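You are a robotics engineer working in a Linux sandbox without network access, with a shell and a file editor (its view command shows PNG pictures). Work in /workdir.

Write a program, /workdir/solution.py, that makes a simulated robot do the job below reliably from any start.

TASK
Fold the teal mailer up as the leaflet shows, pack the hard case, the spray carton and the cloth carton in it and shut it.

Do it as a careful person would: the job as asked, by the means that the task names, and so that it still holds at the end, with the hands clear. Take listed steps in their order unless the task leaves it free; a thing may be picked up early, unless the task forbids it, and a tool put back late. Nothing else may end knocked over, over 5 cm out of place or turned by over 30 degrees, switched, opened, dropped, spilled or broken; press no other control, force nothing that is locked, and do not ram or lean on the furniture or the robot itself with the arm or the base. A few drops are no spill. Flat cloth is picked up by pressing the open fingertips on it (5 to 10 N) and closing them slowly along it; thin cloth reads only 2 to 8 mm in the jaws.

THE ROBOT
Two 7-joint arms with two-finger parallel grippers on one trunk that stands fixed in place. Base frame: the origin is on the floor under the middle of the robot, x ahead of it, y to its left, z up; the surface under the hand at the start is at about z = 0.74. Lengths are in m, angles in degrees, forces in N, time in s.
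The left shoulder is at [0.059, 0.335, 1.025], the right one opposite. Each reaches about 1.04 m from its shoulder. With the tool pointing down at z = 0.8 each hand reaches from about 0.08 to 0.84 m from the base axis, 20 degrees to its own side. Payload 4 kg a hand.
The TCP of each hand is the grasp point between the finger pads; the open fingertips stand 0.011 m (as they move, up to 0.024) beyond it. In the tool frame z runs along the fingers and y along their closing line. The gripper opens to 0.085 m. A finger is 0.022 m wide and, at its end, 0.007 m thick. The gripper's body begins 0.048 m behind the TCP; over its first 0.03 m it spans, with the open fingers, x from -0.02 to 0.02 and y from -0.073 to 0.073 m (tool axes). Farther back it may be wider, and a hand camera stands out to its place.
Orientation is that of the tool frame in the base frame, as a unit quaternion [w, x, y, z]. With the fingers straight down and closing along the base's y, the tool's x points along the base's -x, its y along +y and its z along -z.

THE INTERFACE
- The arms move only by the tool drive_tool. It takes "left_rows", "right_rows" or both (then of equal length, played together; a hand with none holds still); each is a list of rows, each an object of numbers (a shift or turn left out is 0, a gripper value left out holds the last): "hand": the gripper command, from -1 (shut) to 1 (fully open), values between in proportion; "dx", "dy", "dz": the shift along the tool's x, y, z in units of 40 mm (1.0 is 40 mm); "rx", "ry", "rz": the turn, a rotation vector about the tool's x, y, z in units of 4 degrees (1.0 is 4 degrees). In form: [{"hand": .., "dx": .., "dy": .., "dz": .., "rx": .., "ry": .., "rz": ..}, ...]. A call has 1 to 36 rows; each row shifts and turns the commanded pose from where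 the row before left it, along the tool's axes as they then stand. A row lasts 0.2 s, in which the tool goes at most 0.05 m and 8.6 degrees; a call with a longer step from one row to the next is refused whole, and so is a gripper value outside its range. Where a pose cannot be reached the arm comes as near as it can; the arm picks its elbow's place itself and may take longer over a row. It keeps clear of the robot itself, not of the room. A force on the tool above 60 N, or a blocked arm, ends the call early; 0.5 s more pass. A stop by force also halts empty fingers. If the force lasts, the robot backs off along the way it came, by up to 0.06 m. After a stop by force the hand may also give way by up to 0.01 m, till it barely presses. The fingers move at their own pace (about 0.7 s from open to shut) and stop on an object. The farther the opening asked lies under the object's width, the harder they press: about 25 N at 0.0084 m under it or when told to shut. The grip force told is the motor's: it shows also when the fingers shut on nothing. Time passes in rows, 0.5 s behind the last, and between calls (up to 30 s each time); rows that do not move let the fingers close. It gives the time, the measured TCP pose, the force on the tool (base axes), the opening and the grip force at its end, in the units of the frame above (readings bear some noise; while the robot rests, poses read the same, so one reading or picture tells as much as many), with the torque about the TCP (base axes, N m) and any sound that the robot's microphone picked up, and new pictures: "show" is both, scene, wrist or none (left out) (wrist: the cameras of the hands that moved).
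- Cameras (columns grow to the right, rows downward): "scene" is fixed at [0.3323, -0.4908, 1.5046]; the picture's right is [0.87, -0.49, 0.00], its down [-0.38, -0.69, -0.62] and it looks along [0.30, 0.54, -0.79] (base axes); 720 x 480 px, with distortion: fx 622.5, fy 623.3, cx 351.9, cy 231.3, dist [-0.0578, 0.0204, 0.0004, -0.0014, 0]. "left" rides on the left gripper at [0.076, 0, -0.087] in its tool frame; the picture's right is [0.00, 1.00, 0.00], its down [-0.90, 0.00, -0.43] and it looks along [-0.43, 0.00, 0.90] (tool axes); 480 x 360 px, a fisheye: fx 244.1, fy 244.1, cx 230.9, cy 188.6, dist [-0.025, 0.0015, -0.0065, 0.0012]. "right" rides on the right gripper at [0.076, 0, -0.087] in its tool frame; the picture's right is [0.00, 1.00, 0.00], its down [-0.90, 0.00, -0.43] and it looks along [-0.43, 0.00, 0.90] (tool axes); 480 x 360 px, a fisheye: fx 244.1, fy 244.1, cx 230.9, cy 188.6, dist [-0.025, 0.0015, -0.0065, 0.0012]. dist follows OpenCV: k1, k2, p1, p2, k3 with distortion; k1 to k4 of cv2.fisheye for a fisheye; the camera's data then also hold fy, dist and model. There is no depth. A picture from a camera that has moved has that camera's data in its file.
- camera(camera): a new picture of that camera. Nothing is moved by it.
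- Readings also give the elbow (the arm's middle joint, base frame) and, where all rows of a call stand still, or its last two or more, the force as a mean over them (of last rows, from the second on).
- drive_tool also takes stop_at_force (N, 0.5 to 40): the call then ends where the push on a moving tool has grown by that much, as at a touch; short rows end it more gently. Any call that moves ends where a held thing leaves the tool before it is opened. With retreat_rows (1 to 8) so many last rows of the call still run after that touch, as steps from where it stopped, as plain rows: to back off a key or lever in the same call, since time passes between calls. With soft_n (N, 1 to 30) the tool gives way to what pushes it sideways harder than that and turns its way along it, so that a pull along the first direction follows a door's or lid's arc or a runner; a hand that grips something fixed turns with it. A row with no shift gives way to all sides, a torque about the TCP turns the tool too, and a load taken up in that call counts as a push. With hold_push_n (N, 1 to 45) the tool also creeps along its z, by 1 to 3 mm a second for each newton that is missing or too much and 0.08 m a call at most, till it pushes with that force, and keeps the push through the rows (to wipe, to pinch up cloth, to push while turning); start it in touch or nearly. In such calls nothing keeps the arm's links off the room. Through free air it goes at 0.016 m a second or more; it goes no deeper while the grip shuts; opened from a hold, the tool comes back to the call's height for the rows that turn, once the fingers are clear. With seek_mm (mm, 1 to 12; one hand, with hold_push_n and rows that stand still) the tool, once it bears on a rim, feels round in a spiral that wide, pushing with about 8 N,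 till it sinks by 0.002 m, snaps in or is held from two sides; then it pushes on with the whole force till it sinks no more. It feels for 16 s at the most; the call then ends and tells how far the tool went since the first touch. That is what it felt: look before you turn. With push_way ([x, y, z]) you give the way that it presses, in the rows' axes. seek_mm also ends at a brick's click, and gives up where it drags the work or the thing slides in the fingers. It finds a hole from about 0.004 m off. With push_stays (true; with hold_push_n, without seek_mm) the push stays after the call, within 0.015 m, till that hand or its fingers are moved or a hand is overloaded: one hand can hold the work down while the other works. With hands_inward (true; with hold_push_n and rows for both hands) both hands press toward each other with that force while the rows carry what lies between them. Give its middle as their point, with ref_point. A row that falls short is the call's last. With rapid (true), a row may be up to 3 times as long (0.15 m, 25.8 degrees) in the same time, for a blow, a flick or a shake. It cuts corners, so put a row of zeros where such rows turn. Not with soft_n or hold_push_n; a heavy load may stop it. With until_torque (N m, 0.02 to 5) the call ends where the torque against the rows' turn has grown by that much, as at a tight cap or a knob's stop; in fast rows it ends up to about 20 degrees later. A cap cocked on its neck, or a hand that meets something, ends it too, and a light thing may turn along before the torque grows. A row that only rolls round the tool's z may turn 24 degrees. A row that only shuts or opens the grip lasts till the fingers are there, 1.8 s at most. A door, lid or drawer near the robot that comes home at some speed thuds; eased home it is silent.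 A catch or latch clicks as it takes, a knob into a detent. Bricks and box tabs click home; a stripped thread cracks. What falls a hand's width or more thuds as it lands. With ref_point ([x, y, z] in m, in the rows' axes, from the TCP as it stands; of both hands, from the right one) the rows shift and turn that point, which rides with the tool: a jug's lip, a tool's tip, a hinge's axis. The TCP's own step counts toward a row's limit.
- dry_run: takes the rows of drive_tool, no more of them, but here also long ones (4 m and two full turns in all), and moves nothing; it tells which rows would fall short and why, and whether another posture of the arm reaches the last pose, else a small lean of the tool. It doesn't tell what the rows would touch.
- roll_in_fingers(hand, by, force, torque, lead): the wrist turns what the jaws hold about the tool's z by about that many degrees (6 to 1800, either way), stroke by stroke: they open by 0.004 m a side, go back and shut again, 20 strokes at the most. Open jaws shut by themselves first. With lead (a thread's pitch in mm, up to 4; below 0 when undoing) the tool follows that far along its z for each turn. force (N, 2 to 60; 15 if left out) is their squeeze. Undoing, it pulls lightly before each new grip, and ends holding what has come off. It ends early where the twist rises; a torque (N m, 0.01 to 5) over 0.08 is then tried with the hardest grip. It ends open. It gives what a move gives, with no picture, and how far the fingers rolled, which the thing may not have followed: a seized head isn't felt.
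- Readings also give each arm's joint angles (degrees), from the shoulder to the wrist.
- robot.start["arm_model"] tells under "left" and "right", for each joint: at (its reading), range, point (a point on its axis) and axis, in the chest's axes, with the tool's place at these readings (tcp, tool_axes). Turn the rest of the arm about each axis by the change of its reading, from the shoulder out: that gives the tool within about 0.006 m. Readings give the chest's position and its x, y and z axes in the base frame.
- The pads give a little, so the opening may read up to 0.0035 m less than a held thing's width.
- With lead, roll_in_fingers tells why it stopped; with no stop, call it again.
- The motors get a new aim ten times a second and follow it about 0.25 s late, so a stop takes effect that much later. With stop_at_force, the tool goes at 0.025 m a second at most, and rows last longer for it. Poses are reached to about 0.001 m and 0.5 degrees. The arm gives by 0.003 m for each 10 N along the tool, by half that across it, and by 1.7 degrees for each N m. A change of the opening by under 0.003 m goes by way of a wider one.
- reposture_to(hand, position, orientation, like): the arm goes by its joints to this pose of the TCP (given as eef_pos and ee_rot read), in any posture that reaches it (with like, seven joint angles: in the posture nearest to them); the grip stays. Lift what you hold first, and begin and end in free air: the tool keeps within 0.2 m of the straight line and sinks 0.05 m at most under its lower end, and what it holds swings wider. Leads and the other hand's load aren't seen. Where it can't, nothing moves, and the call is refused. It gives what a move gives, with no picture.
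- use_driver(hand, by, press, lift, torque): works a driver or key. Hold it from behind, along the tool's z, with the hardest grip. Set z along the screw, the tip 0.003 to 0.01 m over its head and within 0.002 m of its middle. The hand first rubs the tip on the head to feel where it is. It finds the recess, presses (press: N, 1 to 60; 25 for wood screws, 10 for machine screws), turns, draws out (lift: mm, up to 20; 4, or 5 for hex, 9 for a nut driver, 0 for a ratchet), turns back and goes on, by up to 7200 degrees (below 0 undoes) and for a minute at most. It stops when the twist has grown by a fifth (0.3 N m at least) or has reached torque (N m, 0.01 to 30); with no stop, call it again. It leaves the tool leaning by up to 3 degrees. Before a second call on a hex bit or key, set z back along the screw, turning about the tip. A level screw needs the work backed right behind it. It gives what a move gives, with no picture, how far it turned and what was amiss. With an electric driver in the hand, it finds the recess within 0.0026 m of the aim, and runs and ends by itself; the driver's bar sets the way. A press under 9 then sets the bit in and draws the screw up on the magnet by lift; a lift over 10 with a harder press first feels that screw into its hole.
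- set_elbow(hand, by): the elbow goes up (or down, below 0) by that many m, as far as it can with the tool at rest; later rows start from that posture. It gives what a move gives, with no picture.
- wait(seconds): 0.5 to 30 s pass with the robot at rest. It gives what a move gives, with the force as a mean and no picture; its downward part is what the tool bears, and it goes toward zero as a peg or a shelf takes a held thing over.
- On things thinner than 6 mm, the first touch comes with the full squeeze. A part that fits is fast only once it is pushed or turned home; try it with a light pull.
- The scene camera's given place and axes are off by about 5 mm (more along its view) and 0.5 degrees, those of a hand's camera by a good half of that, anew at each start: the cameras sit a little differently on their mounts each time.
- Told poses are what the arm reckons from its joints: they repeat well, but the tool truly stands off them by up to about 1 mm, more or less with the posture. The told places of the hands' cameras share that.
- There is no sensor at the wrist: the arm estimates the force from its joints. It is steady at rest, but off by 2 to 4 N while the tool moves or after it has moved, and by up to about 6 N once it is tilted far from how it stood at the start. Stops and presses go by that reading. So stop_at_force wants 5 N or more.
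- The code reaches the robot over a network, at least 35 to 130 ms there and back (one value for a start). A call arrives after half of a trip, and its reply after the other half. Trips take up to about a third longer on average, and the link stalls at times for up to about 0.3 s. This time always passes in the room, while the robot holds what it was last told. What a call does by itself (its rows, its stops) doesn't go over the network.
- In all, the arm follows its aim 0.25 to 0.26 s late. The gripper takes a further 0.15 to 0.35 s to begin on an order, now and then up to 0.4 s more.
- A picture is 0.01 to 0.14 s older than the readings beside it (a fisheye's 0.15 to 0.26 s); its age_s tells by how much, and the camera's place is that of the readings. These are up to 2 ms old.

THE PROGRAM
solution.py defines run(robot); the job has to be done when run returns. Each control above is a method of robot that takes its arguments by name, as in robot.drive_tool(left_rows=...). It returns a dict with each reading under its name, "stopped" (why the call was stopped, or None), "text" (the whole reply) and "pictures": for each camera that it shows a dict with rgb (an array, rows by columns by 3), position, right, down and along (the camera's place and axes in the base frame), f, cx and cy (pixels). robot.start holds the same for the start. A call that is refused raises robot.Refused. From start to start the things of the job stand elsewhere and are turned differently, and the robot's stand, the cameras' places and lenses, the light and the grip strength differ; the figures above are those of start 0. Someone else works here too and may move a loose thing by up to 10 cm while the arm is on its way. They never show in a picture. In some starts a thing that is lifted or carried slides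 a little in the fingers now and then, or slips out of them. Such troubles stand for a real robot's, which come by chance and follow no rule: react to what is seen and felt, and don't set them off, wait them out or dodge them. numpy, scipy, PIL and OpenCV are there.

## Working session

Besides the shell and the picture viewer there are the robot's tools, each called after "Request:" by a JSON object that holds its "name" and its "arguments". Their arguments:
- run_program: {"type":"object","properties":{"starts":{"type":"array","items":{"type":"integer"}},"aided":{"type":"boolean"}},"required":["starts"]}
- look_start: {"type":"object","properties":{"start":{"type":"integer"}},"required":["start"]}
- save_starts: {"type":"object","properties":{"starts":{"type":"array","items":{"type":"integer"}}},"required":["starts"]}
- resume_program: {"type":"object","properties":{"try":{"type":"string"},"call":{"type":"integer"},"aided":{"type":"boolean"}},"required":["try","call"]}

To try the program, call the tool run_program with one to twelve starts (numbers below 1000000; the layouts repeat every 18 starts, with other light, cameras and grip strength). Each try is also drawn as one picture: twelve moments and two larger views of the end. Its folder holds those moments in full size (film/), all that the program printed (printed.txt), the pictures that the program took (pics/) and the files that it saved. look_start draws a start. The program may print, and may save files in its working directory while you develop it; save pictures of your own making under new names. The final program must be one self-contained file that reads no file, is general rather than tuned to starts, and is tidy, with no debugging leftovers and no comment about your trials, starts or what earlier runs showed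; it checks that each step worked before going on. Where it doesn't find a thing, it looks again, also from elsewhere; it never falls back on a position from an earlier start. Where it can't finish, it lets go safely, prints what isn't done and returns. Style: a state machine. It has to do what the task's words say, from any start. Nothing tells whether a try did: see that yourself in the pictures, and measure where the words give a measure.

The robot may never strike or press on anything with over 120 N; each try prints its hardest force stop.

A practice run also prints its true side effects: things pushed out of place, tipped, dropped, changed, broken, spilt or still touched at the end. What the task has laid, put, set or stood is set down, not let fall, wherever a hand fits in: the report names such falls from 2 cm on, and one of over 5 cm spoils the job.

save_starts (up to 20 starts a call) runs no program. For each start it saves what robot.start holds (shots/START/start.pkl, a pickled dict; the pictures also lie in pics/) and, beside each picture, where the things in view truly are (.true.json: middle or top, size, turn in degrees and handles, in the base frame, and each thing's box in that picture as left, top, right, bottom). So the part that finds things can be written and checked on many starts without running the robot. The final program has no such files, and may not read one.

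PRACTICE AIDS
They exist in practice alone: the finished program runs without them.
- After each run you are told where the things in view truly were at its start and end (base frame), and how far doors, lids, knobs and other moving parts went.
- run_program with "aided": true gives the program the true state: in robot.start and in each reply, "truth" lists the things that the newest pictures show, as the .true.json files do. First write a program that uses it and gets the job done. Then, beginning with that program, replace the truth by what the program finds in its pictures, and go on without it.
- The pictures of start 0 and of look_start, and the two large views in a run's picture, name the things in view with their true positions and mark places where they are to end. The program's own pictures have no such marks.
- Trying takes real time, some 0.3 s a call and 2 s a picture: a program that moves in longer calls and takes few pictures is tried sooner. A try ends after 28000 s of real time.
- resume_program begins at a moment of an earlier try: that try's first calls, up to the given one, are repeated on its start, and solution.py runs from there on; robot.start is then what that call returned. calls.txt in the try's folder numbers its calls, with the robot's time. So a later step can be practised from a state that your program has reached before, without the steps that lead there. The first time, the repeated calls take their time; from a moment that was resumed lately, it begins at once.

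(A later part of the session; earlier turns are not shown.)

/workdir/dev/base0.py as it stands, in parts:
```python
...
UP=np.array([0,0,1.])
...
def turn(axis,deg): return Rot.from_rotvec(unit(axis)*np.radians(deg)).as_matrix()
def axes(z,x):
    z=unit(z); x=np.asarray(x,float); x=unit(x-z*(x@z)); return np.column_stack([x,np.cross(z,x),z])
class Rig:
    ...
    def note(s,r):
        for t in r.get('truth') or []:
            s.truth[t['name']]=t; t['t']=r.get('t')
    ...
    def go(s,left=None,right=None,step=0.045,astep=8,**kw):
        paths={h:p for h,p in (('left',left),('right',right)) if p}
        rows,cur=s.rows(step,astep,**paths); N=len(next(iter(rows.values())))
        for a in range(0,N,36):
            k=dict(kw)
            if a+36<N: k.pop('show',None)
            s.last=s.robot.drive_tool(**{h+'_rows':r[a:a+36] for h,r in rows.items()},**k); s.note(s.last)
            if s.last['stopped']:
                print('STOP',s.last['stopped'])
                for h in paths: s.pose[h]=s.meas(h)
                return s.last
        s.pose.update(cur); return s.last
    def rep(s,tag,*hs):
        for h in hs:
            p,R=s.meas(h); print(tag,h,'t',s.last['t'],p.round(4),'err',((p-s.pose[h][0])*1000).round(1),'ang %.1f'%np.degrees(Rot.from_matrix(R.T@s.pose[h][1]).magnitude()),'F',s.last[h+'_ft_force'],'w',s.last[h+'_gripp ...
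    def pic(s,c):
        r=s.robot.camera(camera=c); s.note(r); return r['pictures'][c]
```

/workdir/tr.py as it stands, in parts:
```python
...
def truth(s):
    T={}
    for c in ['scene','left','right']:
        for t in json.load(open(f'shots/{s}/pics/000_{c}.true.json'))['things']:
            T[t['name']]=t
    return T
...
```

View /workdir/pics/m.png

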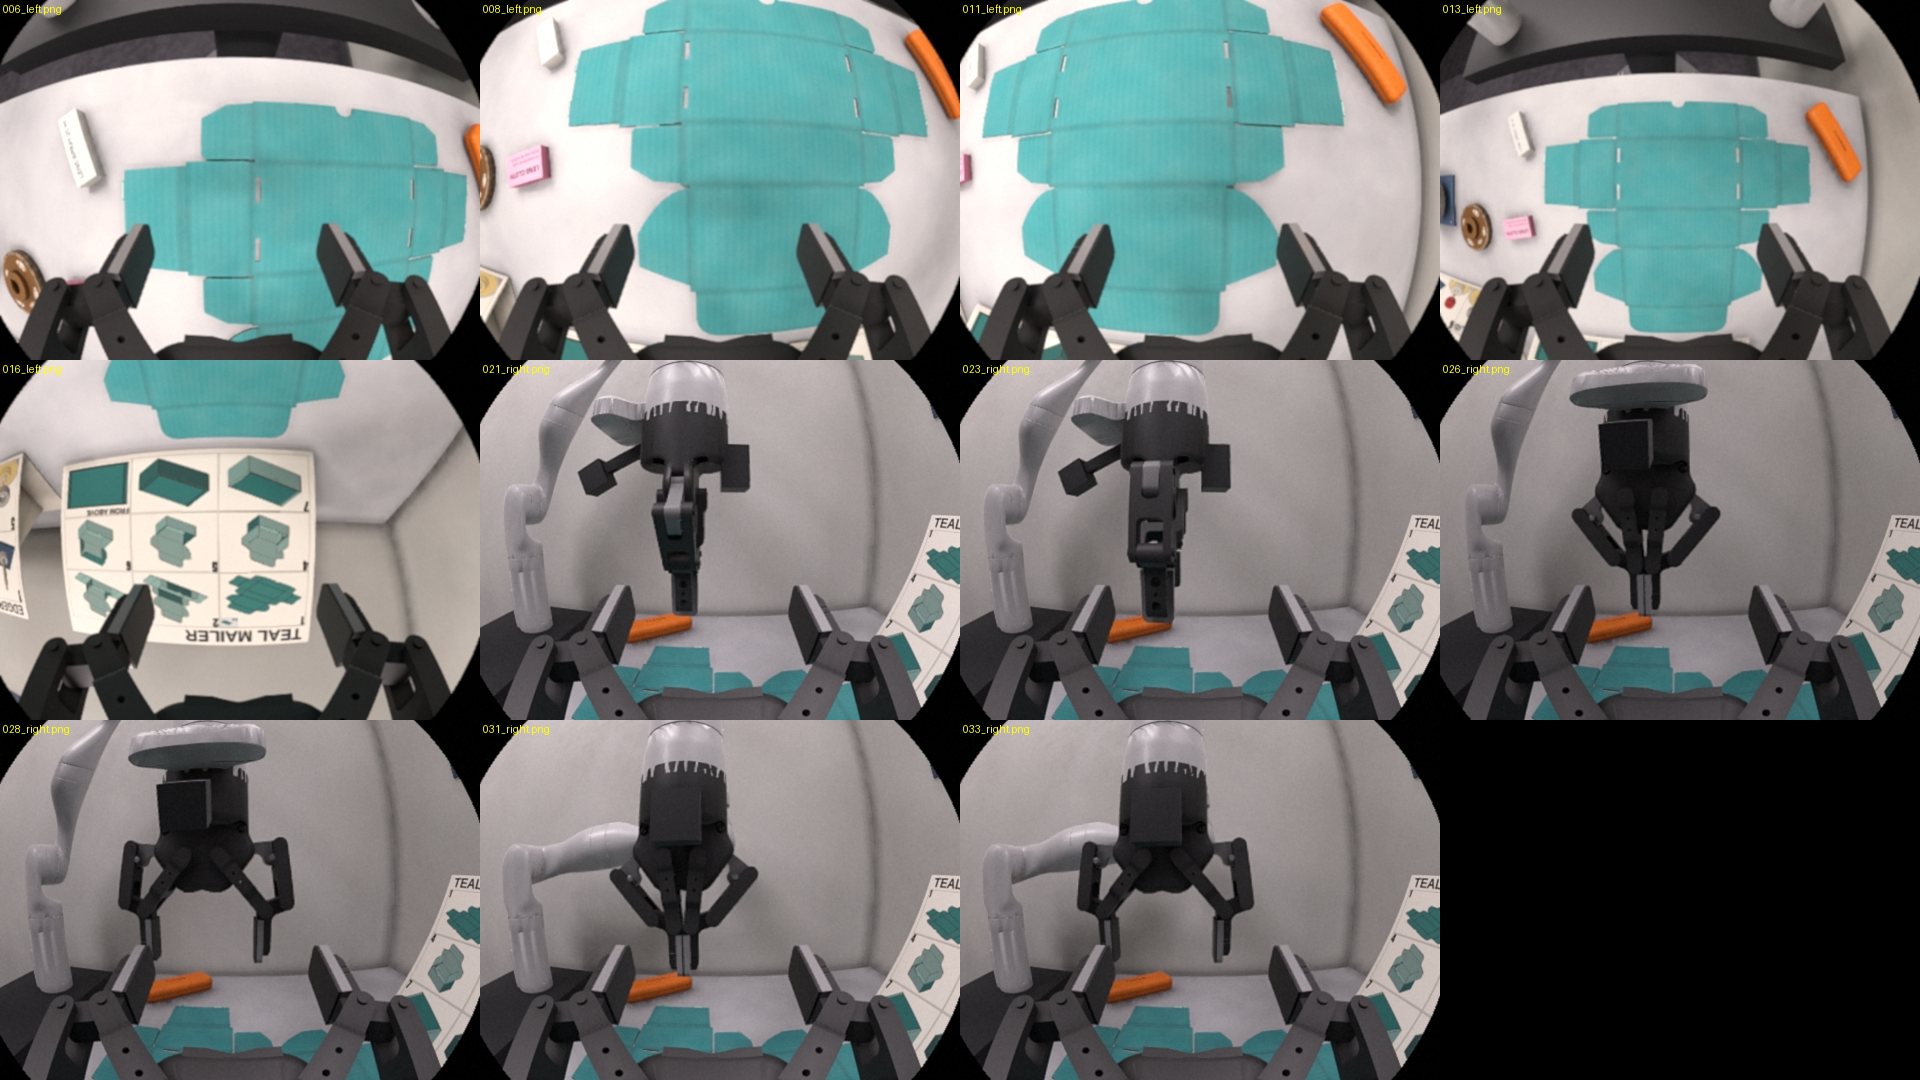

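```bash
cd /workdir; cat > dev/vis.py <<'E'
import numpy as np, cv2, json
from PIL import Image
def load(f):
    c=json.load(open(f.replace('.png','.json')))
    for k in ('position','right','down','along','dist'): c[k]=np.array(c[k],float)
    c['rgb']=np.array(Image.open(f).convert('RGB')); return c
def project(c,P):
    d=np.asarray(P)-c['position']; x,y,z=d@c['right'],d@c['down'],d@c['along']; k=c['dist']
    if c['model']=='fisheye':
        r=np.hypot(x,y)+1e-12; t=np.arctan2(r,z); td=t*(1+k[0]*t**2+k[1]*t**4+k[2]*t**6+k[3]*t**8); a,b=x/r*td,y/r*td
    else:
        x,y=x/z,y/z; r2=x*x+y*y; s=1+k[0]*r2+k[1]*r2**2+k[4]*r2**3
        a=x*s+2*k[2]*x*y+k[3]*(r2+2*x*x); b=y*s+k[2]*(r2+2*y*y)+2*k[3]*x*y
    return np.stack([c['f']*a+c['cx'],c['fy']*b+c['cy']],-1)
def rectify(c,o,U,V,ur,vr,res=0.0005,grid=0.02):
    u=np.arange(ur[0],ur[1],res); v=np.arange(vr[1],vr[0],-res)
    P=np.asarray(o)+u[None,:,None]*np.asarray(U)+v[:,None,None]*np.asarray(V)
    px=project(c,P).astype(np.float32); im=cv2.remap(c['rgb'],px[...,0],px[...,1],cv2.INTER_CUBIC)
    if grid:
        ov=im.copy()
        for a in np.arange(np.ceil(ur[0]/grid),ur[1]/grid):
            x=int(round((a*grid-ur[0])/res)); cv2.line(ov,(x,0),(x,len(v)),(255,0,0),1); cv2.putText(im,'%d'%round(a*grid*1000),(x-10,10),0,0.35,(255,255,0));cv2.putText(ov,'%d'%round(a*grid*1000),(x-10,10),0,0.35,(255,255,0))
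        for a in np.arange(np.ceil(vr[0]/grid),vr[1]/grid):
            y=int(round((vr[1]-a*grid)/res)); cv2.line(ov,(0,y),(len(u),y),(255,0,0),1); cv2.putText(im,'%d'%round(a*grid*1000),(0,y),0,0.35,(255,255,0));cv2.putText(ov,'%d'%round(a*grid*1000),(0,y),0,0.35,(255,255,0))
        im=cv2.addWeighted(im,0.7,ov,0.3,0)
    return im
E
python3 - <<'E'
import sys; sys.path.insert(0,'dev')
from vis import *
p='runs/002_start1/pics/'
o=[0.4233,0.0806,0.743];U=[-0.003,-1,0];V=[1,-0.003,0]
a=rectify(load(p+'006_left.png'),o,U,V,(-0.03,0.26),(-0.14,0.30),0.0004)
b=rectify(load(p+'008_left.png'),o,U,V,(-0.03,0.26),(-0.14,0.30),0.0004)
Image.fromarray(np.hstack([a,b])).save('pics/a.png')
o=[0.4562,0.1113,0.9194]
ims=[rectify(load(p+f'0{k}_right.png'),o,[1,0,0],[0,0,1],(-0.11,0.09),(-0.04,0.22),0.0004) for k in (21,31,33)]
Image.fromarray((255*(np.hstack(ims)/255)**0.6).astype('uint8')).save('pics/b.png')
E
```

```text
(no output)
```

View /workdir/pics/a.png

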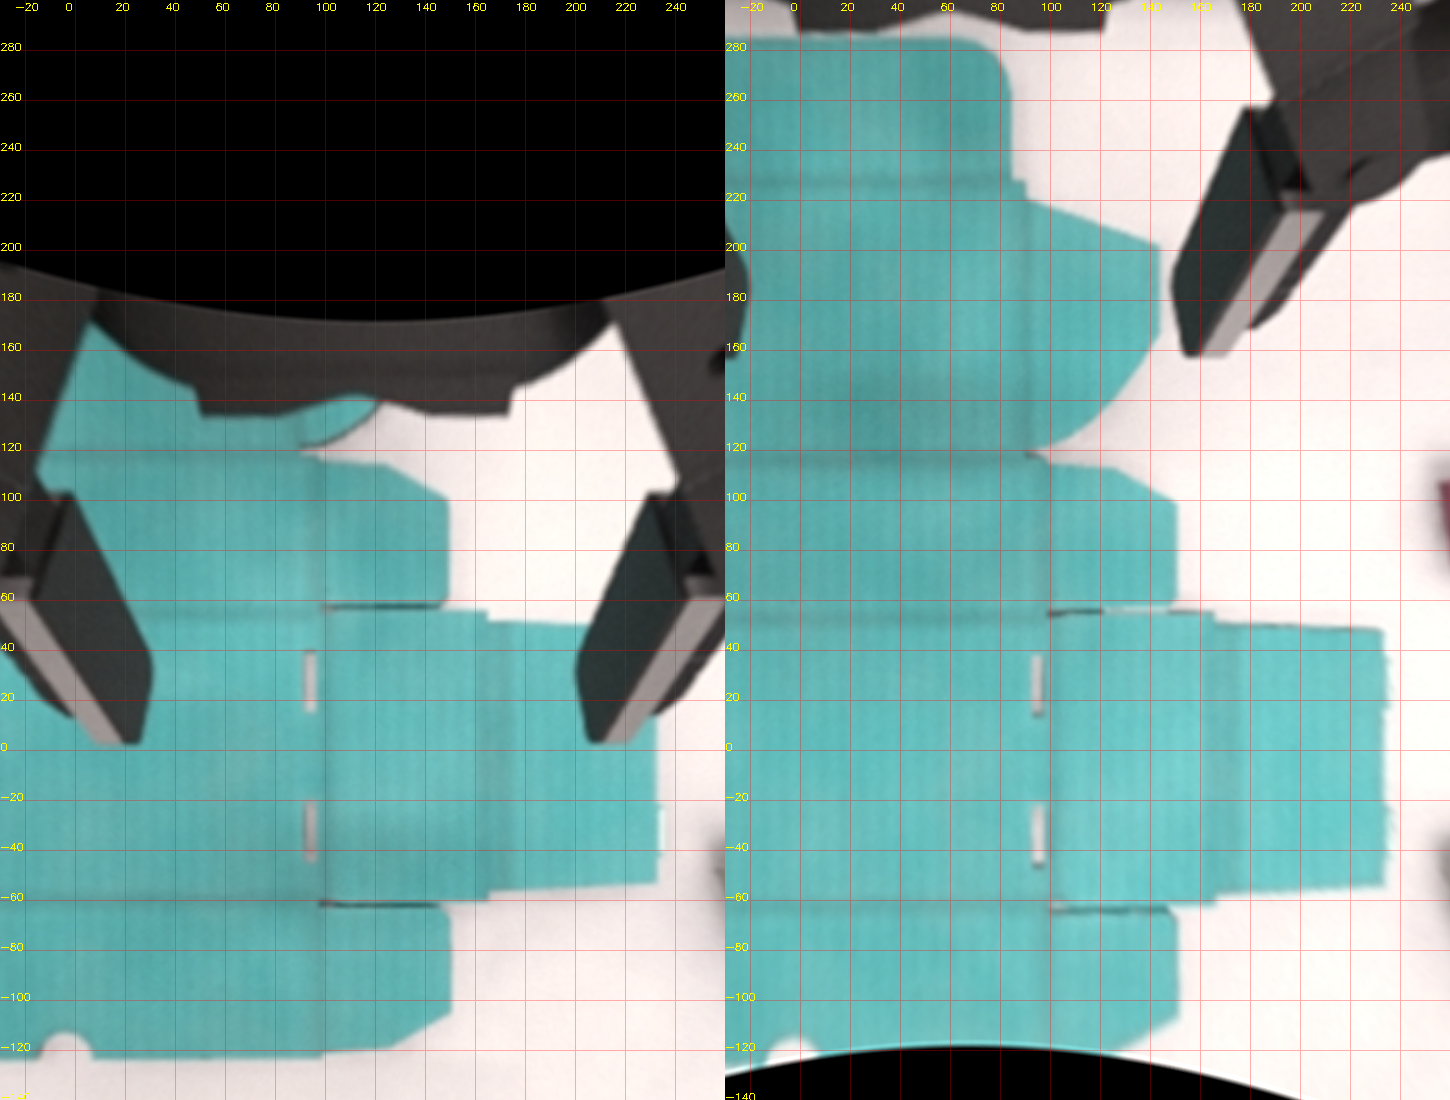

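View /workdir/pics/b.png

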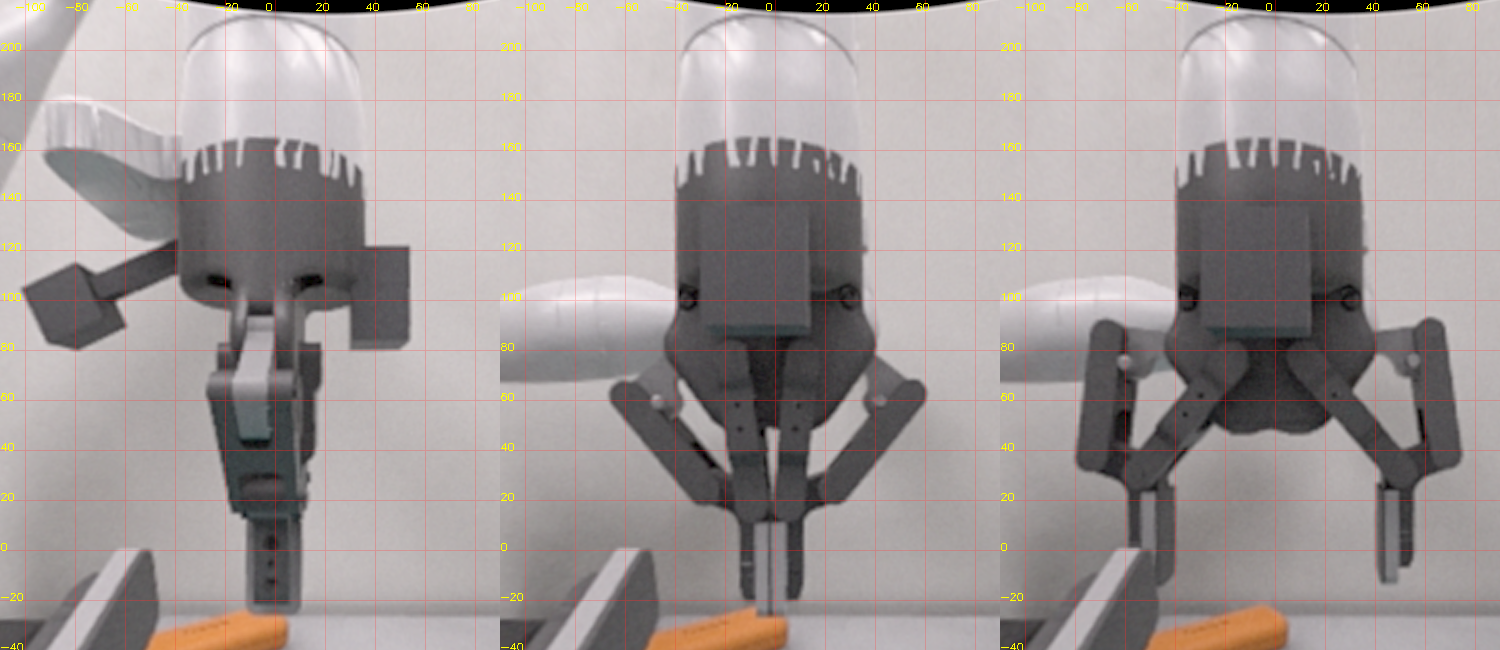

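```bash
cd /workdir; python3 - <<'E'
s=open('dev/base0.py').read()
s=s.replace("""s.note(s.last)
            if s.last['stopped']:
                print('STOP',s.last['stopped'])""","""s.note(s.last)
            s.extra()
            if s.last['stopped']:""")
s+='''    def extra(s):
        for l in s.last['text'].split('\\n'):
            if not l.startswith(('t:','left_','right_','chest','left joints','right joints','hardest','stops so','truth')): print('   >',l[:200])
        LOG.append({k:v for k,v in s.last.items() if k not in('pictures','truth','text')}); pickle.dump(LOG,open('log.pkl','wb'))
    def ang(s,tag,*cams):
        s.truth={}
        for c in cams: s.pic(c)
        m=s.truth.get('teal mailer')
        print(tag,'t',s.last['t'],m and (m['centre'],m['yaw'],m['tilt']),{n[12:]:t['now'] for n,t in s.truth.items() if 'now' in t and abs(t['now'])>0.5})
LOG=[]
TIP=0.0245
class Frame:
    def __init__(s,x,y,deg,z=0.74):
        s.o=np.array([x,y,z]); s.R=turn(UP,deg-90)
    def p(s,u,v,w): return s.o+s.R@np.array([u,v,w])/1000
    def tip(s,uvw,R,g=None,off=(0,0,TIP)):
        R=s.R@R; return (s.p(*uvw)-R@np.array(off),R,g)
def lean(side,deg): # side +1 right; camera on the inner side
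    a=np.radians(deg); return axes([-side*np.sin(a),0,-np.cos(a)],[-side,0,0])
'''
open('dev/base0.py','w').write(s)
E
cat > dev/e2.py <<'E'
def run(robot):
    g=Rig(robot); F=Frame(0.4233,0.0806,-0.2)
    RL,RR=lean(-1,25),lean(1,15)
    g.go(left=[F.tip((-50,30,150),RL,-1),F.tip((-50,30,14),RL)],right=[F.tip((120,-130,150),RR,-1),F.tip((60,-132,10),RR)]); g.rep('a','left','right')
    g.go(right=[F.tip((60,-132,-3),RR)],step=0.001,stop_at_force=5); g.rep('touch','right'); print(g.last['text'])
    for i in range(4):
        g.go(right=[(g.pose['right'][0]+UP*0.0007,None),(None,None),(None,None)]); g.rep('up','right')
    g.go(left=[(None,None)]*3,hold_push_n=15,push_stays=True); g.rep('hold','left')
    z=0.7+11*np.sin(np.radians(15))
    g.go(right=[F.tip((60,-132,z),RR)]); g.rep('low','right')
    for v in (-129,-128,-127,-126,-125):
        g.go(right=[F.tip((60,v,z),RR),(None,None),(None,None)]); g.rep('push %d'%v,'right')
    g.go(right=[F.tip((60,-123,z+10),RR),F.tip((60,-116,z+20),RR)],step=0.004); g.rep('lift','right','left'); g.ang('lift','right','scene')
    for a in (60,90,110,130):
        r=np.radians(a); c=np.array([-56.5-45*np.cos(r)-8.5,1.5+min(45*np.sin(r),35)])
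        if a>90: c=np.array([-56.5-45*np.cos(r)-8.5,1.5+45*np.sin(r)+2])
        g.go(right=[F.tip((60,*c),RR),(None,None),(None,None)],step=0.008); g.rep('fold','right'); g.ang('held %d'%a,'right')
        g.go(right=[F.tip((60,-135,c[1]),RR)],step=0.015); g.rep('rel','right'); g.ang('free','right')
        if a<130: g.go(right=[F.tip((60,-135,12),RR),F.tip((60,-105,15),RR)],step=0.015)
    for k in (5,20):
        g.last=robot.wait(seconds=k); g.ang('wait','right')
    g.go(left=[F.tip((-80,30,100),RL)]);g.rep('up','left'); g.ang('end','right','scene')
E
cat dev/base0.py dev/e2.py > solution.py
```

```text
(no output)
```

Request:
{"name": "run_program", "arguments": {"starts": [1], "aided": true}}

```text
start 1: the program ran to its end; ended at 72 s after 42 calls; force stops 0; side effects: none; picture: runs/003_start1/film.png
truly, at the start (base frame, m): teal mailer middle [0.423, 0.081, 0.741], turned -90.0 degrees; hard case middle [0.364, 0.371, 0.757], turned 36.0 degrees; teal mailer inside top [0.427, 0.081, 0.743], turned -90.0 degrees; spray carton middle [0.346, -0.208, 0.751], turned -154.0 degrees; cloth carton middle [0.519, -0.213, 0.749], turned -80.0 degrees; worn wheel middle [0.528, -0.345, 0.754], turned -50.0 degrees; teal mailer left inner wall middle [0.424, 0.285, 0.741], turned to 0.0 degrees (shut 90.0, open 0.0); teal mailer left wall top middle [0.424, 0.25, 0.741], turned to 0.0 degrees (shut 90.0, open 0.0); teal mailer left outer wall middle [0.424, 0.216, 0.741], turned to -0.0 degrees (shut 90.0, open 0.0); teal mailer right inner wall middle [0.423, -0.124, 0.741], turned to 0.0 degrees (shut 90.0, open 0.0); teal mailer left back ear middle [0.51, 0.205, 0.741], turned to 0.0 degrees (shut 90.0, open 0.0); hand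 nut middle [0.473, -0.49, 0.878], turned -90.0 degrees; clamp flange middle [0.473, -0.49, 0.859], turned -90.0 degrees; teal mailer right wall top middle [0.423, -0.089, 0.741], turned to 0.0 degrees (shut 90.0, open 0.0); teal mailer right back ear middle [0.51, -0.045, 0.741], turned to 0.0 degrees (shut 90.0, open 0.0); new wheel middle [0.473, -0.49, 0.84], turned -90.0 degrees
truly, at the end (base frame, m): teal mailer middle [0.424, 0.079, 0.742], turned -90.0 degrees; hard case middle [0.364, 0.371, 0.757], turned 36.0 degrees; teal mailer inside top [0.428, 0.079, 0.743], turned -90.0 degrees; spray carton middle [0.346, -0.208, 0.751], turned -154.0 degrees; cloth carton middle [0.519, -0.213, 0.749], turned -80.0 degrees; teal mailer right front ear middle [0.337, -0.046, 0.742], turned to 0.0 degrees (shut 90.0, open 0.0); teal mailer front wall middle [0.337, 0.079, 0.742], turned to 0.0 degrees (shut 90.0, open 0.0); teal mailer left outer wall middle [0.425, 0.214, 0.742], turned to 0.0 degrees (shut 90.0, open 0.0); teal mailer left back ear middle [0.512, 0.204, 0.742], turned to 0.0 degrees (shut 90.0, open 0.0); teal mailer left wall top middle [0.425, 0.249, 0.742], turned to -0.0 degrees (shut 90.0, open 0.0); teal mailer back wall middle [0.513, 0.079, 0.742], turned to 0.0 degrees (shut 90.0, open 0.0); teal mailer left front ear middle [0.338, 0.204, 0.742], turned to 0.0 degrees (shut 90.0, open 0.0); teal mailer left inner wall middle [0.425, 0.283, 0.742], turned to -0.0 degrees (shut 90.0, open 0.0); teal mailer right outer wall middle [0.424, -0.056, 0.742], turned to 0.0 degrees (shut 90.0, open 0.0); teal mailer right wall top middle [0.424, -0.091, 0.742], turned to -0.0 degrees (shut 90.0, open 0.0); teal mailer left lid wing middle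 [0.6, 0.194, 0.742], turned to 0.0 degrees (shut 90.0, open 0.0)
truly, parts that move: teal mailer left inner wall turns from 90 (shut) to 0 (open) degrees: 0 at the start, 0 to 0 on the way, -0 at the end; teal mailer left wall top turns from 90 (shut) to 0 (open) degrees: 0 at the start, 0 to 0 on the way, -0 at the end; teal mailer left outer wall turns from 90 (shut) to 0 (open) degrees: -0 at the start, -0 to -0 on the way, 0 at the end; teal mailer right inner wall turns from 90 (shut) to 0 (open) degrees: 0 at the start, 0 to 0 on the way, 0 at the end; teal mailer left back ear turns from 90 (shut) to 0 (open) degrees: 0 at the start, 0 to 0 on the way, 0 at the end; teal mailer right wall top turns from 90 (shut) to 0 (open) degrees: 0 at the start, 0 to 0 on the way, -0 at the end; teal mailer right back ear turns from 90 (shut) to 0 (open) degrees: 0 at the start, 0 to 0 on the way, 0 at the end; teal mailer right front ear turns from 90 (shut) to 0 (open) degrees: -0 at the start, -0 to -0 on the way, 0 at the end
13 0.0146 0.768 ] err [ 0.   0.  -0.1] ang 0.2 F [-0.2, 1.0, -0.8] w 0.0
up right t 11.4 [0.2914 0.0146 0.7691] err [0.1 0.  0.3] ang 0.2 F [-0.5, 0.3, -1.1] w 0.0
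hold left t 12.6 [0.4534 0.1369 0.7685] err [-0.1 -3.9 -7.7] ang 0.3 F [-3.2, 5.5, 17.2] w 0.0
low right t 13.4 [0.2911 0.0149 0.7671] err [ 0.   0.2 -0.1] ang 0.4 F [-0.5, -0.1, -0.1] w 0.0
push -129 right t 14.7 [0.2938 0.015  0.7672] err [-0.3  0.3 -0. ] ang 0.4 F [-1.1, 0.4, 0.0] w 0.0
push -128 right t 15.9 [0.295  0.0147 0.7672] err [-0.1 -0.  -0. ] ang 0.4 F [-1.6, -0.5, 0.0] w 0.0
push -127 right t 17.1 [0.2963 0.0146 0.7674] err [ 0.2 -0.1  0.2] ang 0.4 F [-1.9, 0.1, 0.0] w 0.0
push -126 right t 18.3 [0.2963 0.0146 0.7674] err [-0.8 -0.1  0.2] ang 0.4 F [-1.6, 0.2, -0.1] w 0.0
push -125 right t 19.5 [0.2974 0.0144 0.7675] err [-0.7 -0.3  0.3] ang 0.4 F [-1.0, 0.8, 0.0] w 0.0
lift right t 21.5 [0.3069 0.0149 0.787 ] err [-0.2  0.2 -0.2] ang 0.4 F [-1.1, 1.0, -0.5] w 0.0
lift left t 21.5 [0.4536 0.1366 0.7685] err [ 0.1 -4.2 -7.7] ang 0.3 F [-3.0, 4.6, 15.4] w 0.0
lift t 21.5 ([0.424, 0.08, 0.741], -90.0, 0) {}
fold right t 23.7 [0.3359 0.0147 0.7998] err [ 0.3  0.1 -0.4] ang 0.4 F [-2.4, 2.0, 0.4] w 0.0
held 60 t 23.7 ([0.424, 0.08, 0.741], -90.0, 0) {}
rel right t 25.2 [0.2875 0.0145 0.8001] err [-0.6 -0.2 -0.1] ang 0.4 F [-0.7, 1.6, -0.6] w 0.0
free t 25.2 ([0.424, 0.08, 0.741], -90.0, 0) {}
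fold right t 29.2 [0.3583 0.0143 0.8008] err [ 0.2 -0.2  0.6] ang 0.4 F [-0.7, 0.7, -1.0] w 0.0
held 90 t 29.2 ([0.424, 0.08, 0.741], -90.0, 0) {}
rel right t 30.9 [0.2878 0.0141 0.8003] err [-0.3 -0.6  0.1] ang 0.4 F [0.7, 1.0, -0.5] w 0.0
free t 30.9 ([0.424, 0.08, 0.741], -90.0, 0) {}
fold right t 35.2 [0.3731 0.0138 0.8101] err [-0.4 -0.6  0.6] ang 0.4 F [-1.2, -0.3, -1.1] w 0.0
held 110 t 35.2 ([0.424, 0.08, 0.741], -90.0, 0) {}
rel right t 37.2 [0.2873 0.0142 0.8095] err [-0.8 -0.5  0. ] ang 0.4 F [-1.5, 1.5, 0.1] w 0.0
free t 37.2 ([0.424, 0.079, 0.741], -90.0, 0) {}
fold right t 42.1 [0.3874 0.0145 0.8019] err [0.4 0.1 0.3] ang 0.4 F [-0.8, -0.4, -0.7] w 0.0
held 130 t 42.1 ([0.424, 0.079, 0.741], -90.0, 0) {}
rel right t 44.2 [0.2883 0.0143 0.8023] err [ 0.2 -0.4  0.7] ang 0.3 F [-0.6, -0.5, 0.4] w 0.0
free t 44.2 ([0.424, 0.079, 0.741], -90.0, 0) {}
wait t 50.1 ([0.424, 0.079, 0.741], -90.0, 0) {}
wait t 70.8 ([0.424, 0.079, 0.741], -90.0, 0) {}
up left t 72.2 [0.4524 0.1643 0.8474] err [ -1.2  -6.5 -14.8] ang 0.4 F [-0.5, -1.2, -1.7] w 0.0
end t 72.2 ([0.424, 0.079, 0.742], -90.0, 0) {}
```

```bash
cd /workdir; head -36 runs/003_start1/printed.txt | grep -v '^left_\|^chest' | cut -c1-220
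python3 - <<'E'
s=open('dev/e2.py').read()
a=s.index("    g.go(right=[F.tip((60,-132,-3)"); b=s.index("    z=0.7")
s=s[:a]+"    g.go(left=[F.tip((-50,30,3+4.6-5),RL),(None,None),(None,None)],step=0.003); g.rep('hold','left')\n"+s[b:]
s=s.replace("(-129,-128,-127,-126,-125)","(-126,-125,-124,-123,-122)").replace("(60,-123,z+10)","(60,-120,z+10)").replace("(60,-116,z+20)","(60,-113,z+20)")
s=s.replace("g.rep('rel','right'); ","")
open('dev/e2.py','w').write(s)
E
cat dev/base0.py dev/e2.py > solution.py
```

```text
a left t 3.8 [0.4529 0.1408 0.7757] err [-0.6 -0.  -0.5] ang 0.2 F [0.3, -1.8, -1.6] w 0.0
a right t 3.8 [0.2907 0.0147 0.7737] err [-0.4 -0.   0. ] ang 0.3 F [0.2, 0.8, -0.5] w 0.0
   > stopped in row 11 (right hand): the force on the tool changed by as much as was asked; the commanded pose now lies on the row's line, as far along as the tool got
touch right t 6.6 [0.2913 0.0146 0.766 ] err [0. 0. 0.] ang 0.0 F [-0.5, 1.3, -0.1] w 0.0
t: 6.6
right_eef_pos: [0.2913, 0.0146, 0.766]
right_ee_rot: [-0.092, 0.703, 0.699, 0.092]
right_ft_force: [-0.5, 1.3, -0.1]
right_ft_torque: [-0.03, -0.09, -0.03]
right_gripper_width: 0.0
right_finger_force: 24.5
right_joint angles: [35.0, 38.5, -18.7, 124.3, 13.5, 7.4, 27.7]
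right_elbow: [0.276, -0.1851, 1.355]
right joints allow a turn about the tool's z of: [290.0, -210.0]
stopped in row 11 (right hand): the force on the tool changed by as much as was asked; the commanded pose now lies on the row's line, as far along as the tool got
up right t 7.8 [0.2913 0.0147 0.767 ] err [0.  0.1 0.3] ang 0.2 F [-0.6, 1.0, -0.3] w 0.0
up right t 9.0 [0.2913 0.0147 0.767 ] err [ 0.   0.1 -0.4] ang 0.0 F [-0.8, 1.1, -0.1] w 0.0
up right t 10.2 [0.2913 0.0146 0.768 ] err [ 0.   0.  -0.1] ang 0.2 F [-0.2, 1.0, -0.8] w 0.0
up right t 11.4 [0.2914 0.0146 0.7691] err [0.1 0.  0.3] ang 0.2 F [-0.5, 0.3, -1.1] w 0.0
hold left t 12.6 [0.4534 0.1369 0.7685] err [-0.1 -3.9 -7.7] ang 0.3 F [-3.2, 5.5, 17.2] w 0.0
low right t 13.4 [0.2911 0.0149 0.7671] err [ 0.   0.2 -0.1] ang 0.4 F [-0.5, -0.1, -0.1] w 0.0
push -129 right t 14.7 [0.2938 0.015  0.7672] err [-0.3  0.3 -0. ] ang 0.4 F [-1.1, 0.4, 0.0] w 0.0
push -128 right t 15.9 [0.295  0.0147 0.7672] err [-0.1 -0.  -0. ] ang 0.4 F [-1.6, -0.5, 0.0] w 0.0
push -127 right t 17.1 [0.2963 0.0146 0.7674] err [ 0.2 -0.1  0.2] ang 0.4 F [-1.9, 0.1, 0.0] w 0.0
push -126 right t 18.3 [0.2963 0.0146 0.7674] err [-0.8 -0.1  0.2] ang 0.4 F [-1.6, 0.2, -0.1] w 0.0
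push -125 right t 19.5 [0.2974 0.0144 0.7675] err [-0.7 -0.3  0.3] ang 0.4 F [-1.0, 0.8, 0.0] w 0.0
```

Request:
{"name": "run_program", "arguments": {"starts": [1], "aided": true}}

```text
start 1: the program ran to its end; ended at 65 s after 37 calls; force stops 0; side effects: none; picture: runs/004_start1/film.png
truly, at the start (base frame, m): teal mailer middle [0.423, 0.081, 0.741], turned -90.0 degrees; hard case middle [0.364, 0.371, 0.757], turned 36.0 degrees; teal mailer inside top [0.427, 0.081, 0.743], turned -90.0 degrees; spray carton middle [0.346, -0.208, 0.751], turned -154.0 degrees; cloth carton middle [0.519, -0.213, 0.749], turned -80.0 degrees; worn wheel middle [0.528, -0.345, 0.754], turned -50.0 degrees; teal mailer left inner wall middle [0.424, 0.285, 0.741], turned to 0.0 degrees (shut 90.0, open 0.0); teal mailer left wall top middle [0.424, 0.25, 0.741], turned to 0.0 degrees (shut 90.0, open 0.0); teal mailer left outer wall middle [0.424, 0.216, 0.741], turned to -0.0 degrees (shut 90.0, open 0.0); teal mailer right inner wall middle [0.423, -0.124, 0.741], turned to 0.0 degrees (shut 90.0, open 0.0); teal mailer left back ear middle [0.51, 0.205, 0.741], turned to 0.0 degrees (shut 90.0, open 0.0); hand nut middle [0.473, -0.49, 0.878], turned -90.0 degrees; clamp flange middle [0.473, -0.49, 0.859], turned -90.0 degrees; teal mailer right wall top middle [0.423, -0.089, 0.741], turned to 0.0 degrees (shut 90.0, open 0.0); teal mailer right back ear middle [0.51, -0.045, 0.741], turned to 0.0 degrees (shut 90.0, open 0.0); new wheel middle [0.473, -0.49, 0.84], turned -90.0 degrees
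truly, at the end (base frame, m): teal mailer middle [0.425, 0.08, 0.742], turned -89.0 degrees; hard case middle [0.364, 0.371, 0.757], turned 36.0 degrees; teal mailer inside top [0.429, 0.08, 0.743], turned -89.0 degrees; spray carton middle [0.346, -0.208, 0.751], turned -154.0 degrees; cloth carton middle [0.519, -0.213, 0.749], turned -80.0 degrees; teal mailer right front ear middle [0.34, -0.046, 0.742], turned to -0.0 degrees (shut 90.0, open 0.0); teal mailer front wall middle [0.337, 0.079, 0.742], turned to 0.7 degrees (shut 90.0, open 0.0); teal mailer left outer wall middle [0.424, 0.215, 0.742], turned to 0.0 degrees (shut 90.0, open 0.0); teal mailer left back ear middle [0.51, 0.206, 0.742], turned to 0.0 degrees (shut 90.0, open 0.0); teal mailer left wall top middle [0.423, 0.25, 0.742], turned to -0.0 degrees (shut 90.0, open 0.0); teal mailer back wall middle [0.513, 0.081, 0.742], turned to 0.0 degrees (shut 90.0, open 0.0); teal mailer right outer wall middle [0.426, -0.055, 0.742], turned to 0.0 degrees (shut 90.0, open 0.0); teal mailer left inner wall middle [0.423, 0.284, 0.742], turned to -0.0 degrees (shut 90.0, open 0.0); teal mailer left front ear middle [0.337, 0.204, 0.742], turned to 0.0 degrees (shut 90.0, open 0.0); teal mailer right wall top middle [0.427, -0.09, 0.742], turned to -0.0 degrees (shut 90.0, open 0.0); teal mailer left lid wing middle [0.599, 0.197, 0.742], turned to 0.0 degrees (shut 90.0, open 0.0)
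truly, parts that move: teal mailer left inner wall turns from 90 (shut) to 0 (open) degrees: 0 at the start, 0 to 0 on the way, -0 at the end; teal mailer left wall top turns from 90 (shut) to 0 (open) degrees: 0 at the start, 0 to 0 on the way, -0 at the end; teal mailer left outer wall turns from 90 (shut) to 0 (open) degrees: -0 at the start, -0 to -0 on the way, 0 at the end; teal mailer right inner wall turns from 90 (shut) to 0 (open) degrees: 0 at the start, 0 to 0 on the way, 0 at the end; teal mailer left back ear turns from 90 (shut) to 0 (open) degrees: 0 at the start, 0 to 0 on the way, 0 at the end; teal mailer right wall top turns from 90 (shut) to 0 (open) degrees: 0 at the start, 0 to 0 on the way, -0 at the end; teal mailer right back ear turns from 90 (shut) to 0 (open) degrees: 0 at the start, 0 to 0 on the way, 0 at the end; teal mailer right front ear turns from 90 (shut) to 0 (open) degrees: -0 at the start, -0 to -0 on the way, -0 at the end
a left t 3.9 [0.4528 0.1415 0.7762] err [-0.7  0.7 -0. ] ang 0.3 F [0.2, -2.0, -1.5] w 0.0
a right t 3.9 [0.2908 0.0152 0.774 ] err [-0.3  0.5  0.3] ang 0.2 F [0.3, 1.0, -0.5] w 0.0
hold left t 5.7 [0.4533 0.1408 0.769 ] err [-0.2 -0.   4.2] ang 0.3 F [1.2, -0.9, 7.6] w 0.0
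low right t 6.5 [0.2909 0.015  0.7676] err [-0.2  0.3  0.4] ang 0.2 F [-0.1, 1.8, 0.1] w 0.0
push -126 right t 7.8 [0.2972 0.0148 0.767 ] err [ 0.1  0.1 -0.2] ang 0.2 F [-0.4, 1.2, -0.2] w 0.0
push -125 right t 9.0 [0.2982 0.0142 0.7677] err [ 0.1 -0.5  0.5] ang 0.2 F [-0.9, 1.2, 0.1] w 0.0
push -124 right t 10.2 [0.2985 0.0147 0.7679] err [-0.6  0.   0.7] ang 0.2 F [-1.9, 0.4, 0.0] w 0.0
push -123 right t 11.4 [0.2994 0.0145 0.768 ] err [-0.7 -0.2  0.8] ang 0.2 F [-2.7, 0.7, 0.2] w 0.0
push -122 right t 12.6 [0.3004 0.0144 0.7673] err [-0.7 -0.3  0.1] ang 0.3 F [-3.3, -0.3, 0.0] w 0.0
lift right t 14.6 [0.3109 0.0153 0.7874] err [0.8 0.6 0.2] ang 0.1 F [-1.5, 0.8, 0.2] w 0.0
lift left t 14.6 [0.4539 0.1408 0.7688] err [ 0.4 -0.   4. ] ang 0.3 F [1.9, -1.0, 6.6] w 0.0
lift t 14.6 ([0.425, 0.08, 0.741], -89.0, 0) {'front wall': 0.7}
fold right t 16.7 [0.3365 0.0146 0.8002] err [0.9 0.  0. ] ang 0.2 F [-1.7, 0.0, -0.8] w 0.0
held 60 t 16.7 ([0.425, 0.08, 0.741], -89.0, 0) {'front wall': 0.7}
free t 18.2 ([0.425, 0.08, 0.741], -89.0, 0) {'front wall': 0.7}
fold right t 22.1 [0.3588 0.0144 0.8002] err [ 0.7 -0.1  0. ] ang 0.2 F [-1.5, 0.3, -1.0] w 0.0
held 90 t 22.1 ([0.425, 0.08, 0.741], -89.0, 0) {'front wall': 0.7}
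free t 23.9 ([0.425, 0.08, 0.741], -89.0, 0) {'front wall': 0.7}
fold right t 28.2 [0.3742 0.0139 0.8102] err [ 0.7 -0.5  0.7] ang 0.2 F [-0.9, 1.7, -1.8] w 0.0
held 110 t 28.2 ([0.425, 0.08, 0.741], -89.0, 0) {'front wall': 0.7}
free t 30.1 ([0.425, 0.08, 0.741], -89.0, 0) {'front wall': 0.7}
fold right t 35.0 [0.3874 0.0141 0.8014] err [ 0.4 -0.3 -0.2] ang 0.2 F [-0.9, -0.2, -1.3] w 0.0
held 130 t 35.0 ([0.425, 0.08, 0.741], -89.0, 0) {'front wall': 0.7}
free t 37.1 ([0.425, 0.08, 0.741], -89.0, 0) {'front wall': 0.7}
wait t 42.9 ([0.425, 0.08, 0.741], -89.0, 0) {'front wall': 0.7}
wait t 63.6 ([0.425, 0.08, 0.741], -89.0, 0) {'front wall': 0.7}
up left t 65.0 [0.4532 0.1717 0.8626] err [-0.4  0.9  0.4] ang 0.2 F [-0.6, -2.9, -3.3] w 0.0
end t 65.0 ([0.425, 0.08, 0.742], -89.0, 0) {'front wall': 0.7}
```

```bash
cd /workdir; cat > dev/e2.py <<'E'
def run(robot):
    g=Rig(robot); F=Frame(0.4233,0.0806,-0.2)
    RR=lean(1,15); U=30
    RL=axes([0,-np.sin(0.35),-np.cos(0.35)],[0,1,0]); O=(0,0,0.011)
    g.go(left=[F.tip((-100,50,200),lean(-1,10),1),F.tip((U-10,50,100),RL,1,O),F.tip((U-10,50,14),RL,1,O)],right=[F.tip((200,-130,200),RR,-1),F.tip((120,-130,150),RR,-1),F.tip((U,-132,10),RR)]); g.rep('a','left','right')
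    g.go(left=[F.tip((U-10,50,3+3.8-8),RL,1,O),(None,None),(None,None)],step=0.003); g.rep('hold','left')
    z=0.3+11*np.sin(np.radians(15))
    g.go(right=[F.tip((U,-132,z),RR)]); g.rep('low','right')
    for v in (-124,-122,-120):
        g.go(right=[F.tip((U,v,z),RR),(None,None),(None,None)]); g.rep('push %d'%v,'right')
    g.ang('pushed','right')
    for v,w in ((-120,4),(-119,10),(-115,20)):
        g.go(right=[F.tip((U,v,z+w),RR)],step=0.004); g.rep('lift','right'); g.ang('lift','right')
    for a in (60,90,110,130):
        r=np.radians(a); c=np.array([-56.5-45*np.cos(r)-8.5,1.5+min(45*np.sin(r),35)])
        if a>90: c=np.array([-56.5-45*np.cos(r)-8.5,1.5+45*np.sin(r)+2])
        g.go(right=[F.tip((U,*c),RR),(None,None),(None,None)],step=0.008); g.rep('fold','right'); g.ang('held %d'%a,'right')
        g.go(right=[F.tip((U,-135,c[1]),RR)],step=0.015); g.ang('free','right')
        if a<130: g.go(right=[F.tip((U,-135,12),RR),F.tip((U,-105,15),RR)],step=0.015)
    for k in (5,20):
        g.last=robot.wait(seconds=k); g.ang('wait','right')
    g.go(left=[F.tip((0,50,100),RL)]);g.rep('up','left'); g.ang('end','right','scene')
E
cat dev/base0.py dev/e2.py > solution.py
```

```text
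(no output)
```

Request:
{"name": "run_program", "arguments": {"starts": [1], "aided": true}}

```text
start 1: the program ran to its end; ended at 67 s after 39 calls; force stops 0; side effects: none; picture: runs/005_start1/film.png
truly, at the start (base frame, m): teal mailer middle [0.423, 0.081, 0.741], turned -90.0 degrees; hard case middle [0.364, 0.371, 0.757], turned 36.0 degrees; teal mailer inside top [0.427, 0.081, 0.743], turned -90.0 degrees; spray carton middle [0.346, -0.208, 0.751], turned -154.0 degrees; cloth carton middle [0.519, -0.213, 0.749], turned -80.0 degrees; worn wheel middle [0.528, -0.345, 0.754], turned -50.0 degrees; teal mailer left inner wall middle [0.424, 0.285, 0.741], turned to 0.0 degrees (shut 90.0, open 0.0); teal mailer left wall top middle [0.424, 0.25, 0.741], turned to 0.0 degrees (shut 90.0, open 0.0); teal mailer left outer wall middle [0.424, 0.216, 0.741], turned to -0.0 degrees (shut 90.0, open 0.0); teal mailer right inner wall middle [0.423, -0.124, 0.741], turned to 0.0 degrees (shut 90.0, open 0.0); teal mailer left back ear middle [0.51, 0.205, 0.741], turned to 0.0 degrees (shut 90.0, open 0.0); hand nut middle [0.473, -0.49, 0.878], turned -90.0 degrees; clamp flange middle [0.473, -0.49, 0.859], turned -90.0 degrees; teal mailer right wall top middle [0.423, -0.089, 0.741], turned to 0.0 degrees (shut 90.0, open 0.0); teal mailer right back ear middle [0.51, -0.045, 0.741], turned to 0.0 degrees (shut 90.0, open 0.0); new wheel middle [0.473, -0.49, 0.84], turned -90.0 degrees
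truly, at the end (base frame, m): teal mailer middle [0.442, 0.081, 0.742], turned -88.0 degrees; hard case middle [0.364, 0.371, 0.757], turned 36.0 degrees; teal mailer inside top [0.446, 0.081, 0.743], turned -88.0 degrees; spray carton middle [0.346, -0.208, 0.751], turned -154.0 degrees; cloth carton middle [0.519, -0.213, 0.749], turned -80.0 degrees; teal mailer front wall middle [0.354, 0.078, 0.742], turned to 0.0 degrees (shut 90.0, open 0.0); teal mailer right front ear middle [0.359, -0.046, 0.742], turned to 0.1 degrees (shut 90.0, open 0.0); teal mailer back wall middle [0.53, 0.084, 0.741], turned to 0.0 degrees (shut 90.0, open 0.0); teal mailer right back ear middle [0.532, -0.041, 0.742], turned to 0.2 degrees (shut 90.0, open 0.0); teal mailer left front ear middle [0.351, 0.203, 0.742], turned to 0.0 degrees (shut 90.0, open 0.0); teal mailer lid middle [0.616, 0.087, 0.742], turned to 0.1 degrees (shut 90.0, open 0.0); teal mailer left back ear middle [0.524, 0.209, 0.742], turned to 0.1 degrees (shut 90.0, open 0.0); teal mailer right outer wall middle [0.446, -0.054, 0.742], turned to 0.1 degrees (shut 90.0, open 0.0); teal mailer left outer wall middle [0.437, 0.216, 0.742], turned to 0.1 degrees (shut 90.0, open 0.0); teal mailer right wall top middle [0.447, -0.088, 0.742], turned to -0.0 degrees (shut 90.0, open 0.0); teal mailer right lid wing middle [0.62, -0.028, 0.742], turned to 0.1 degrees (shut 90.0, open 0.0)
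truly, parts that move: teal mailer left inner wall turns from 90 (shut) to 0 (open) degrees: 0 at the start, 0 to 0 on the way, 0 at the end; teal mailer left wall top turns from 90 (shut) to 0 (open) degrees: 0 at the start, 0 to 0 on the way, 0 at the end; teal mailer left outer wall turns from 90 (shut) to 0 (open) degrees: -0 at the start, -0 to 1.1 on the way, 0.1 at the end; teal mailer right inner wall turns from 90 (shut) to 0 (open) degrees: 0 at the start, 0 to 0 on the way, 0 at the end; teal mailer left back ear turns from 90 (shut) to 0 (open) degrees: 0 at the start, 0 to 0.1 on the way, 0.1 at the end; teal mailer right wall top turns from 90 (shut) to 0 (open) degrees: 0 at the start, 0 to 0 on the way, -0 at the end; teal mailer right back ear turns from 90 (shut) to 0 (open) degrees: 0 at the start, 0 to 0.2 on the way, 0.2 at the end; teal mailer back wall turns from 90 (shut) to 0 (open) degrees: -0 at the start, -0 to 6.6 on the way, 0 at the end
a left t 6.2 [0.4766 0.0607 0.7646] err [-0.4  0.3  0.3] ang 0.2 F [0.1, -1.4, 0.0] w 0.0852
a right t 6.2 [0.2913 0.0454 0.7736] err [ 0.1  0.7 -0.1] ang 0.3 F [-1.2, -0.5, -0.6] w 0.0
hold left t 8.4 [0.4771 0.0599 0.7564] err [ 0.1 -0.5  7.3] ang 0.2 F [-3.5, 1.1, 13.1] w 0.0855
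low right t 9.2 [0.2909 0.0456 0.7666] err [-0.3  0.9 -0.2] ang 0.1 F [-1.2, 0.6, 0.1] w 0.0
push -124 right t 10.4 [0.2984 0.0454 0.7666] err [-0.8  0.7 -0.2] ang 0.1 F [-3.5, 1.8, -1.2] w 0.0
push -122 right t 11.6 [0.2995 0.0449 0.7664] err [-1.7  0.2 -0.4] ang 0.2 F [-5.3, 0.6, -0.7] w 0.0
push -120 right t 12.8 [0.3    0.0447 0.7668] err [-3.2  0.  -0. ] ang 0.5 F [-7.3, 1.3, -0.3] w 0.0
pushed t 12.8 ([0.425, 0.08, 0.742], -90.0, 0) {}
lift right t 13.8 [0.3007 0.0445 0.7703] err [-2.5 -0.2 -0.5] ang 0.5 F [-5.7, 1.3, -1.6] w 0.0
lift t 13.8 ([0.425, 0.08, 0.743], -90.0, 1) {'back wall': 1.1}
lift right t 14.9 [0.3007 0.0446 0.7757] err [-3.5 -0.1 -1.1] ang 0.4 F [-5.0, 0.7, -0.7] w 0.0
lift t 14.9 ([0.425, 0.08, 0.744], -90.0, 3) {'back wall': 2.7, 'front wall': 0.8}
lift right t 16.2 [0.3036 0.0445 0.7851] err [-4.6 -0.2 -1.7] ang 0.8 F [-9.1, -1.8, -1.2] w 0.0
lift t 16.2 ([0.427, 0.08, 0.747], -90.0, 5) {'back wall': 5.1, 'front wall': 2.7, 'left outer wall': 0.6}
fold right t 18.2 [0.3266 0.0434 0.7981] err [-9.1 -1.2 -2.1] ang 1.3 F [-14.4, -2.7, 0.9] w 0.0
held 60 t 18.2 ([0.445, 0.082, 0.748], -88.0, 7) {'back wall': 6.6, 'front wall': 10.3, 'right outer wall': 1.2, 'left outer wall': 1.1}
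free t 19.7 ([0.443, 0.082, 0.741], -88.0, 0) {}
fold right t 23.7 [0.3587 0.0452 0.8001] err [ 0.5  0.7 -0.1] ang 0.1 F [-2.3, 2.0, 0.3] w 0.0
held 90 t 23.7 ([0.443, 0.082, 0.741], -88.0, 0) {}
free t 25.4 ([0.443, 0.082, 0.741], -88.0, 0) {}
fold right t 29.7 [0.3737 0.0455 0.8097] err [0.1 1.1 0.2] ang 0.1 F [-1.0, -1.2, -1.0] w 0.0
held 110 t 29.7 ([0.443, 0.081, 0.741], -88.0, 0) {}
free t 31.7 ([0.443, 0.081, 0.741], -88.0, 0) {}
fold right t 36.6 [0.3876 0.0451 0.8021] err [0.5 0.7 0.5] ang 0.1 F [-1.1, 0.2, -2.4] w 0.0
held 130 t 36.6 ([0.443, 0.081, 0.741], -88.0, 0) {}
free t 38.7 ([0.443, 0.081, 0.741], -88.0, 0) {}
wait t 44.5 ([0.443, 0.081, 0.741], -88.0, 0) {}
wait t 65.2 ([0.442, 0.081, 0.741], -88.0, 0) {}
up left t 66.7 [0.4814 0.0801 0.8637] err [-0.3 -0.3  0.7] ang 0.2 F [1.0, -1.1, -2.2] w 0.0852
end t 66.7 ([0.442, 0.081, 0.742], -88.0, 0) {}
```

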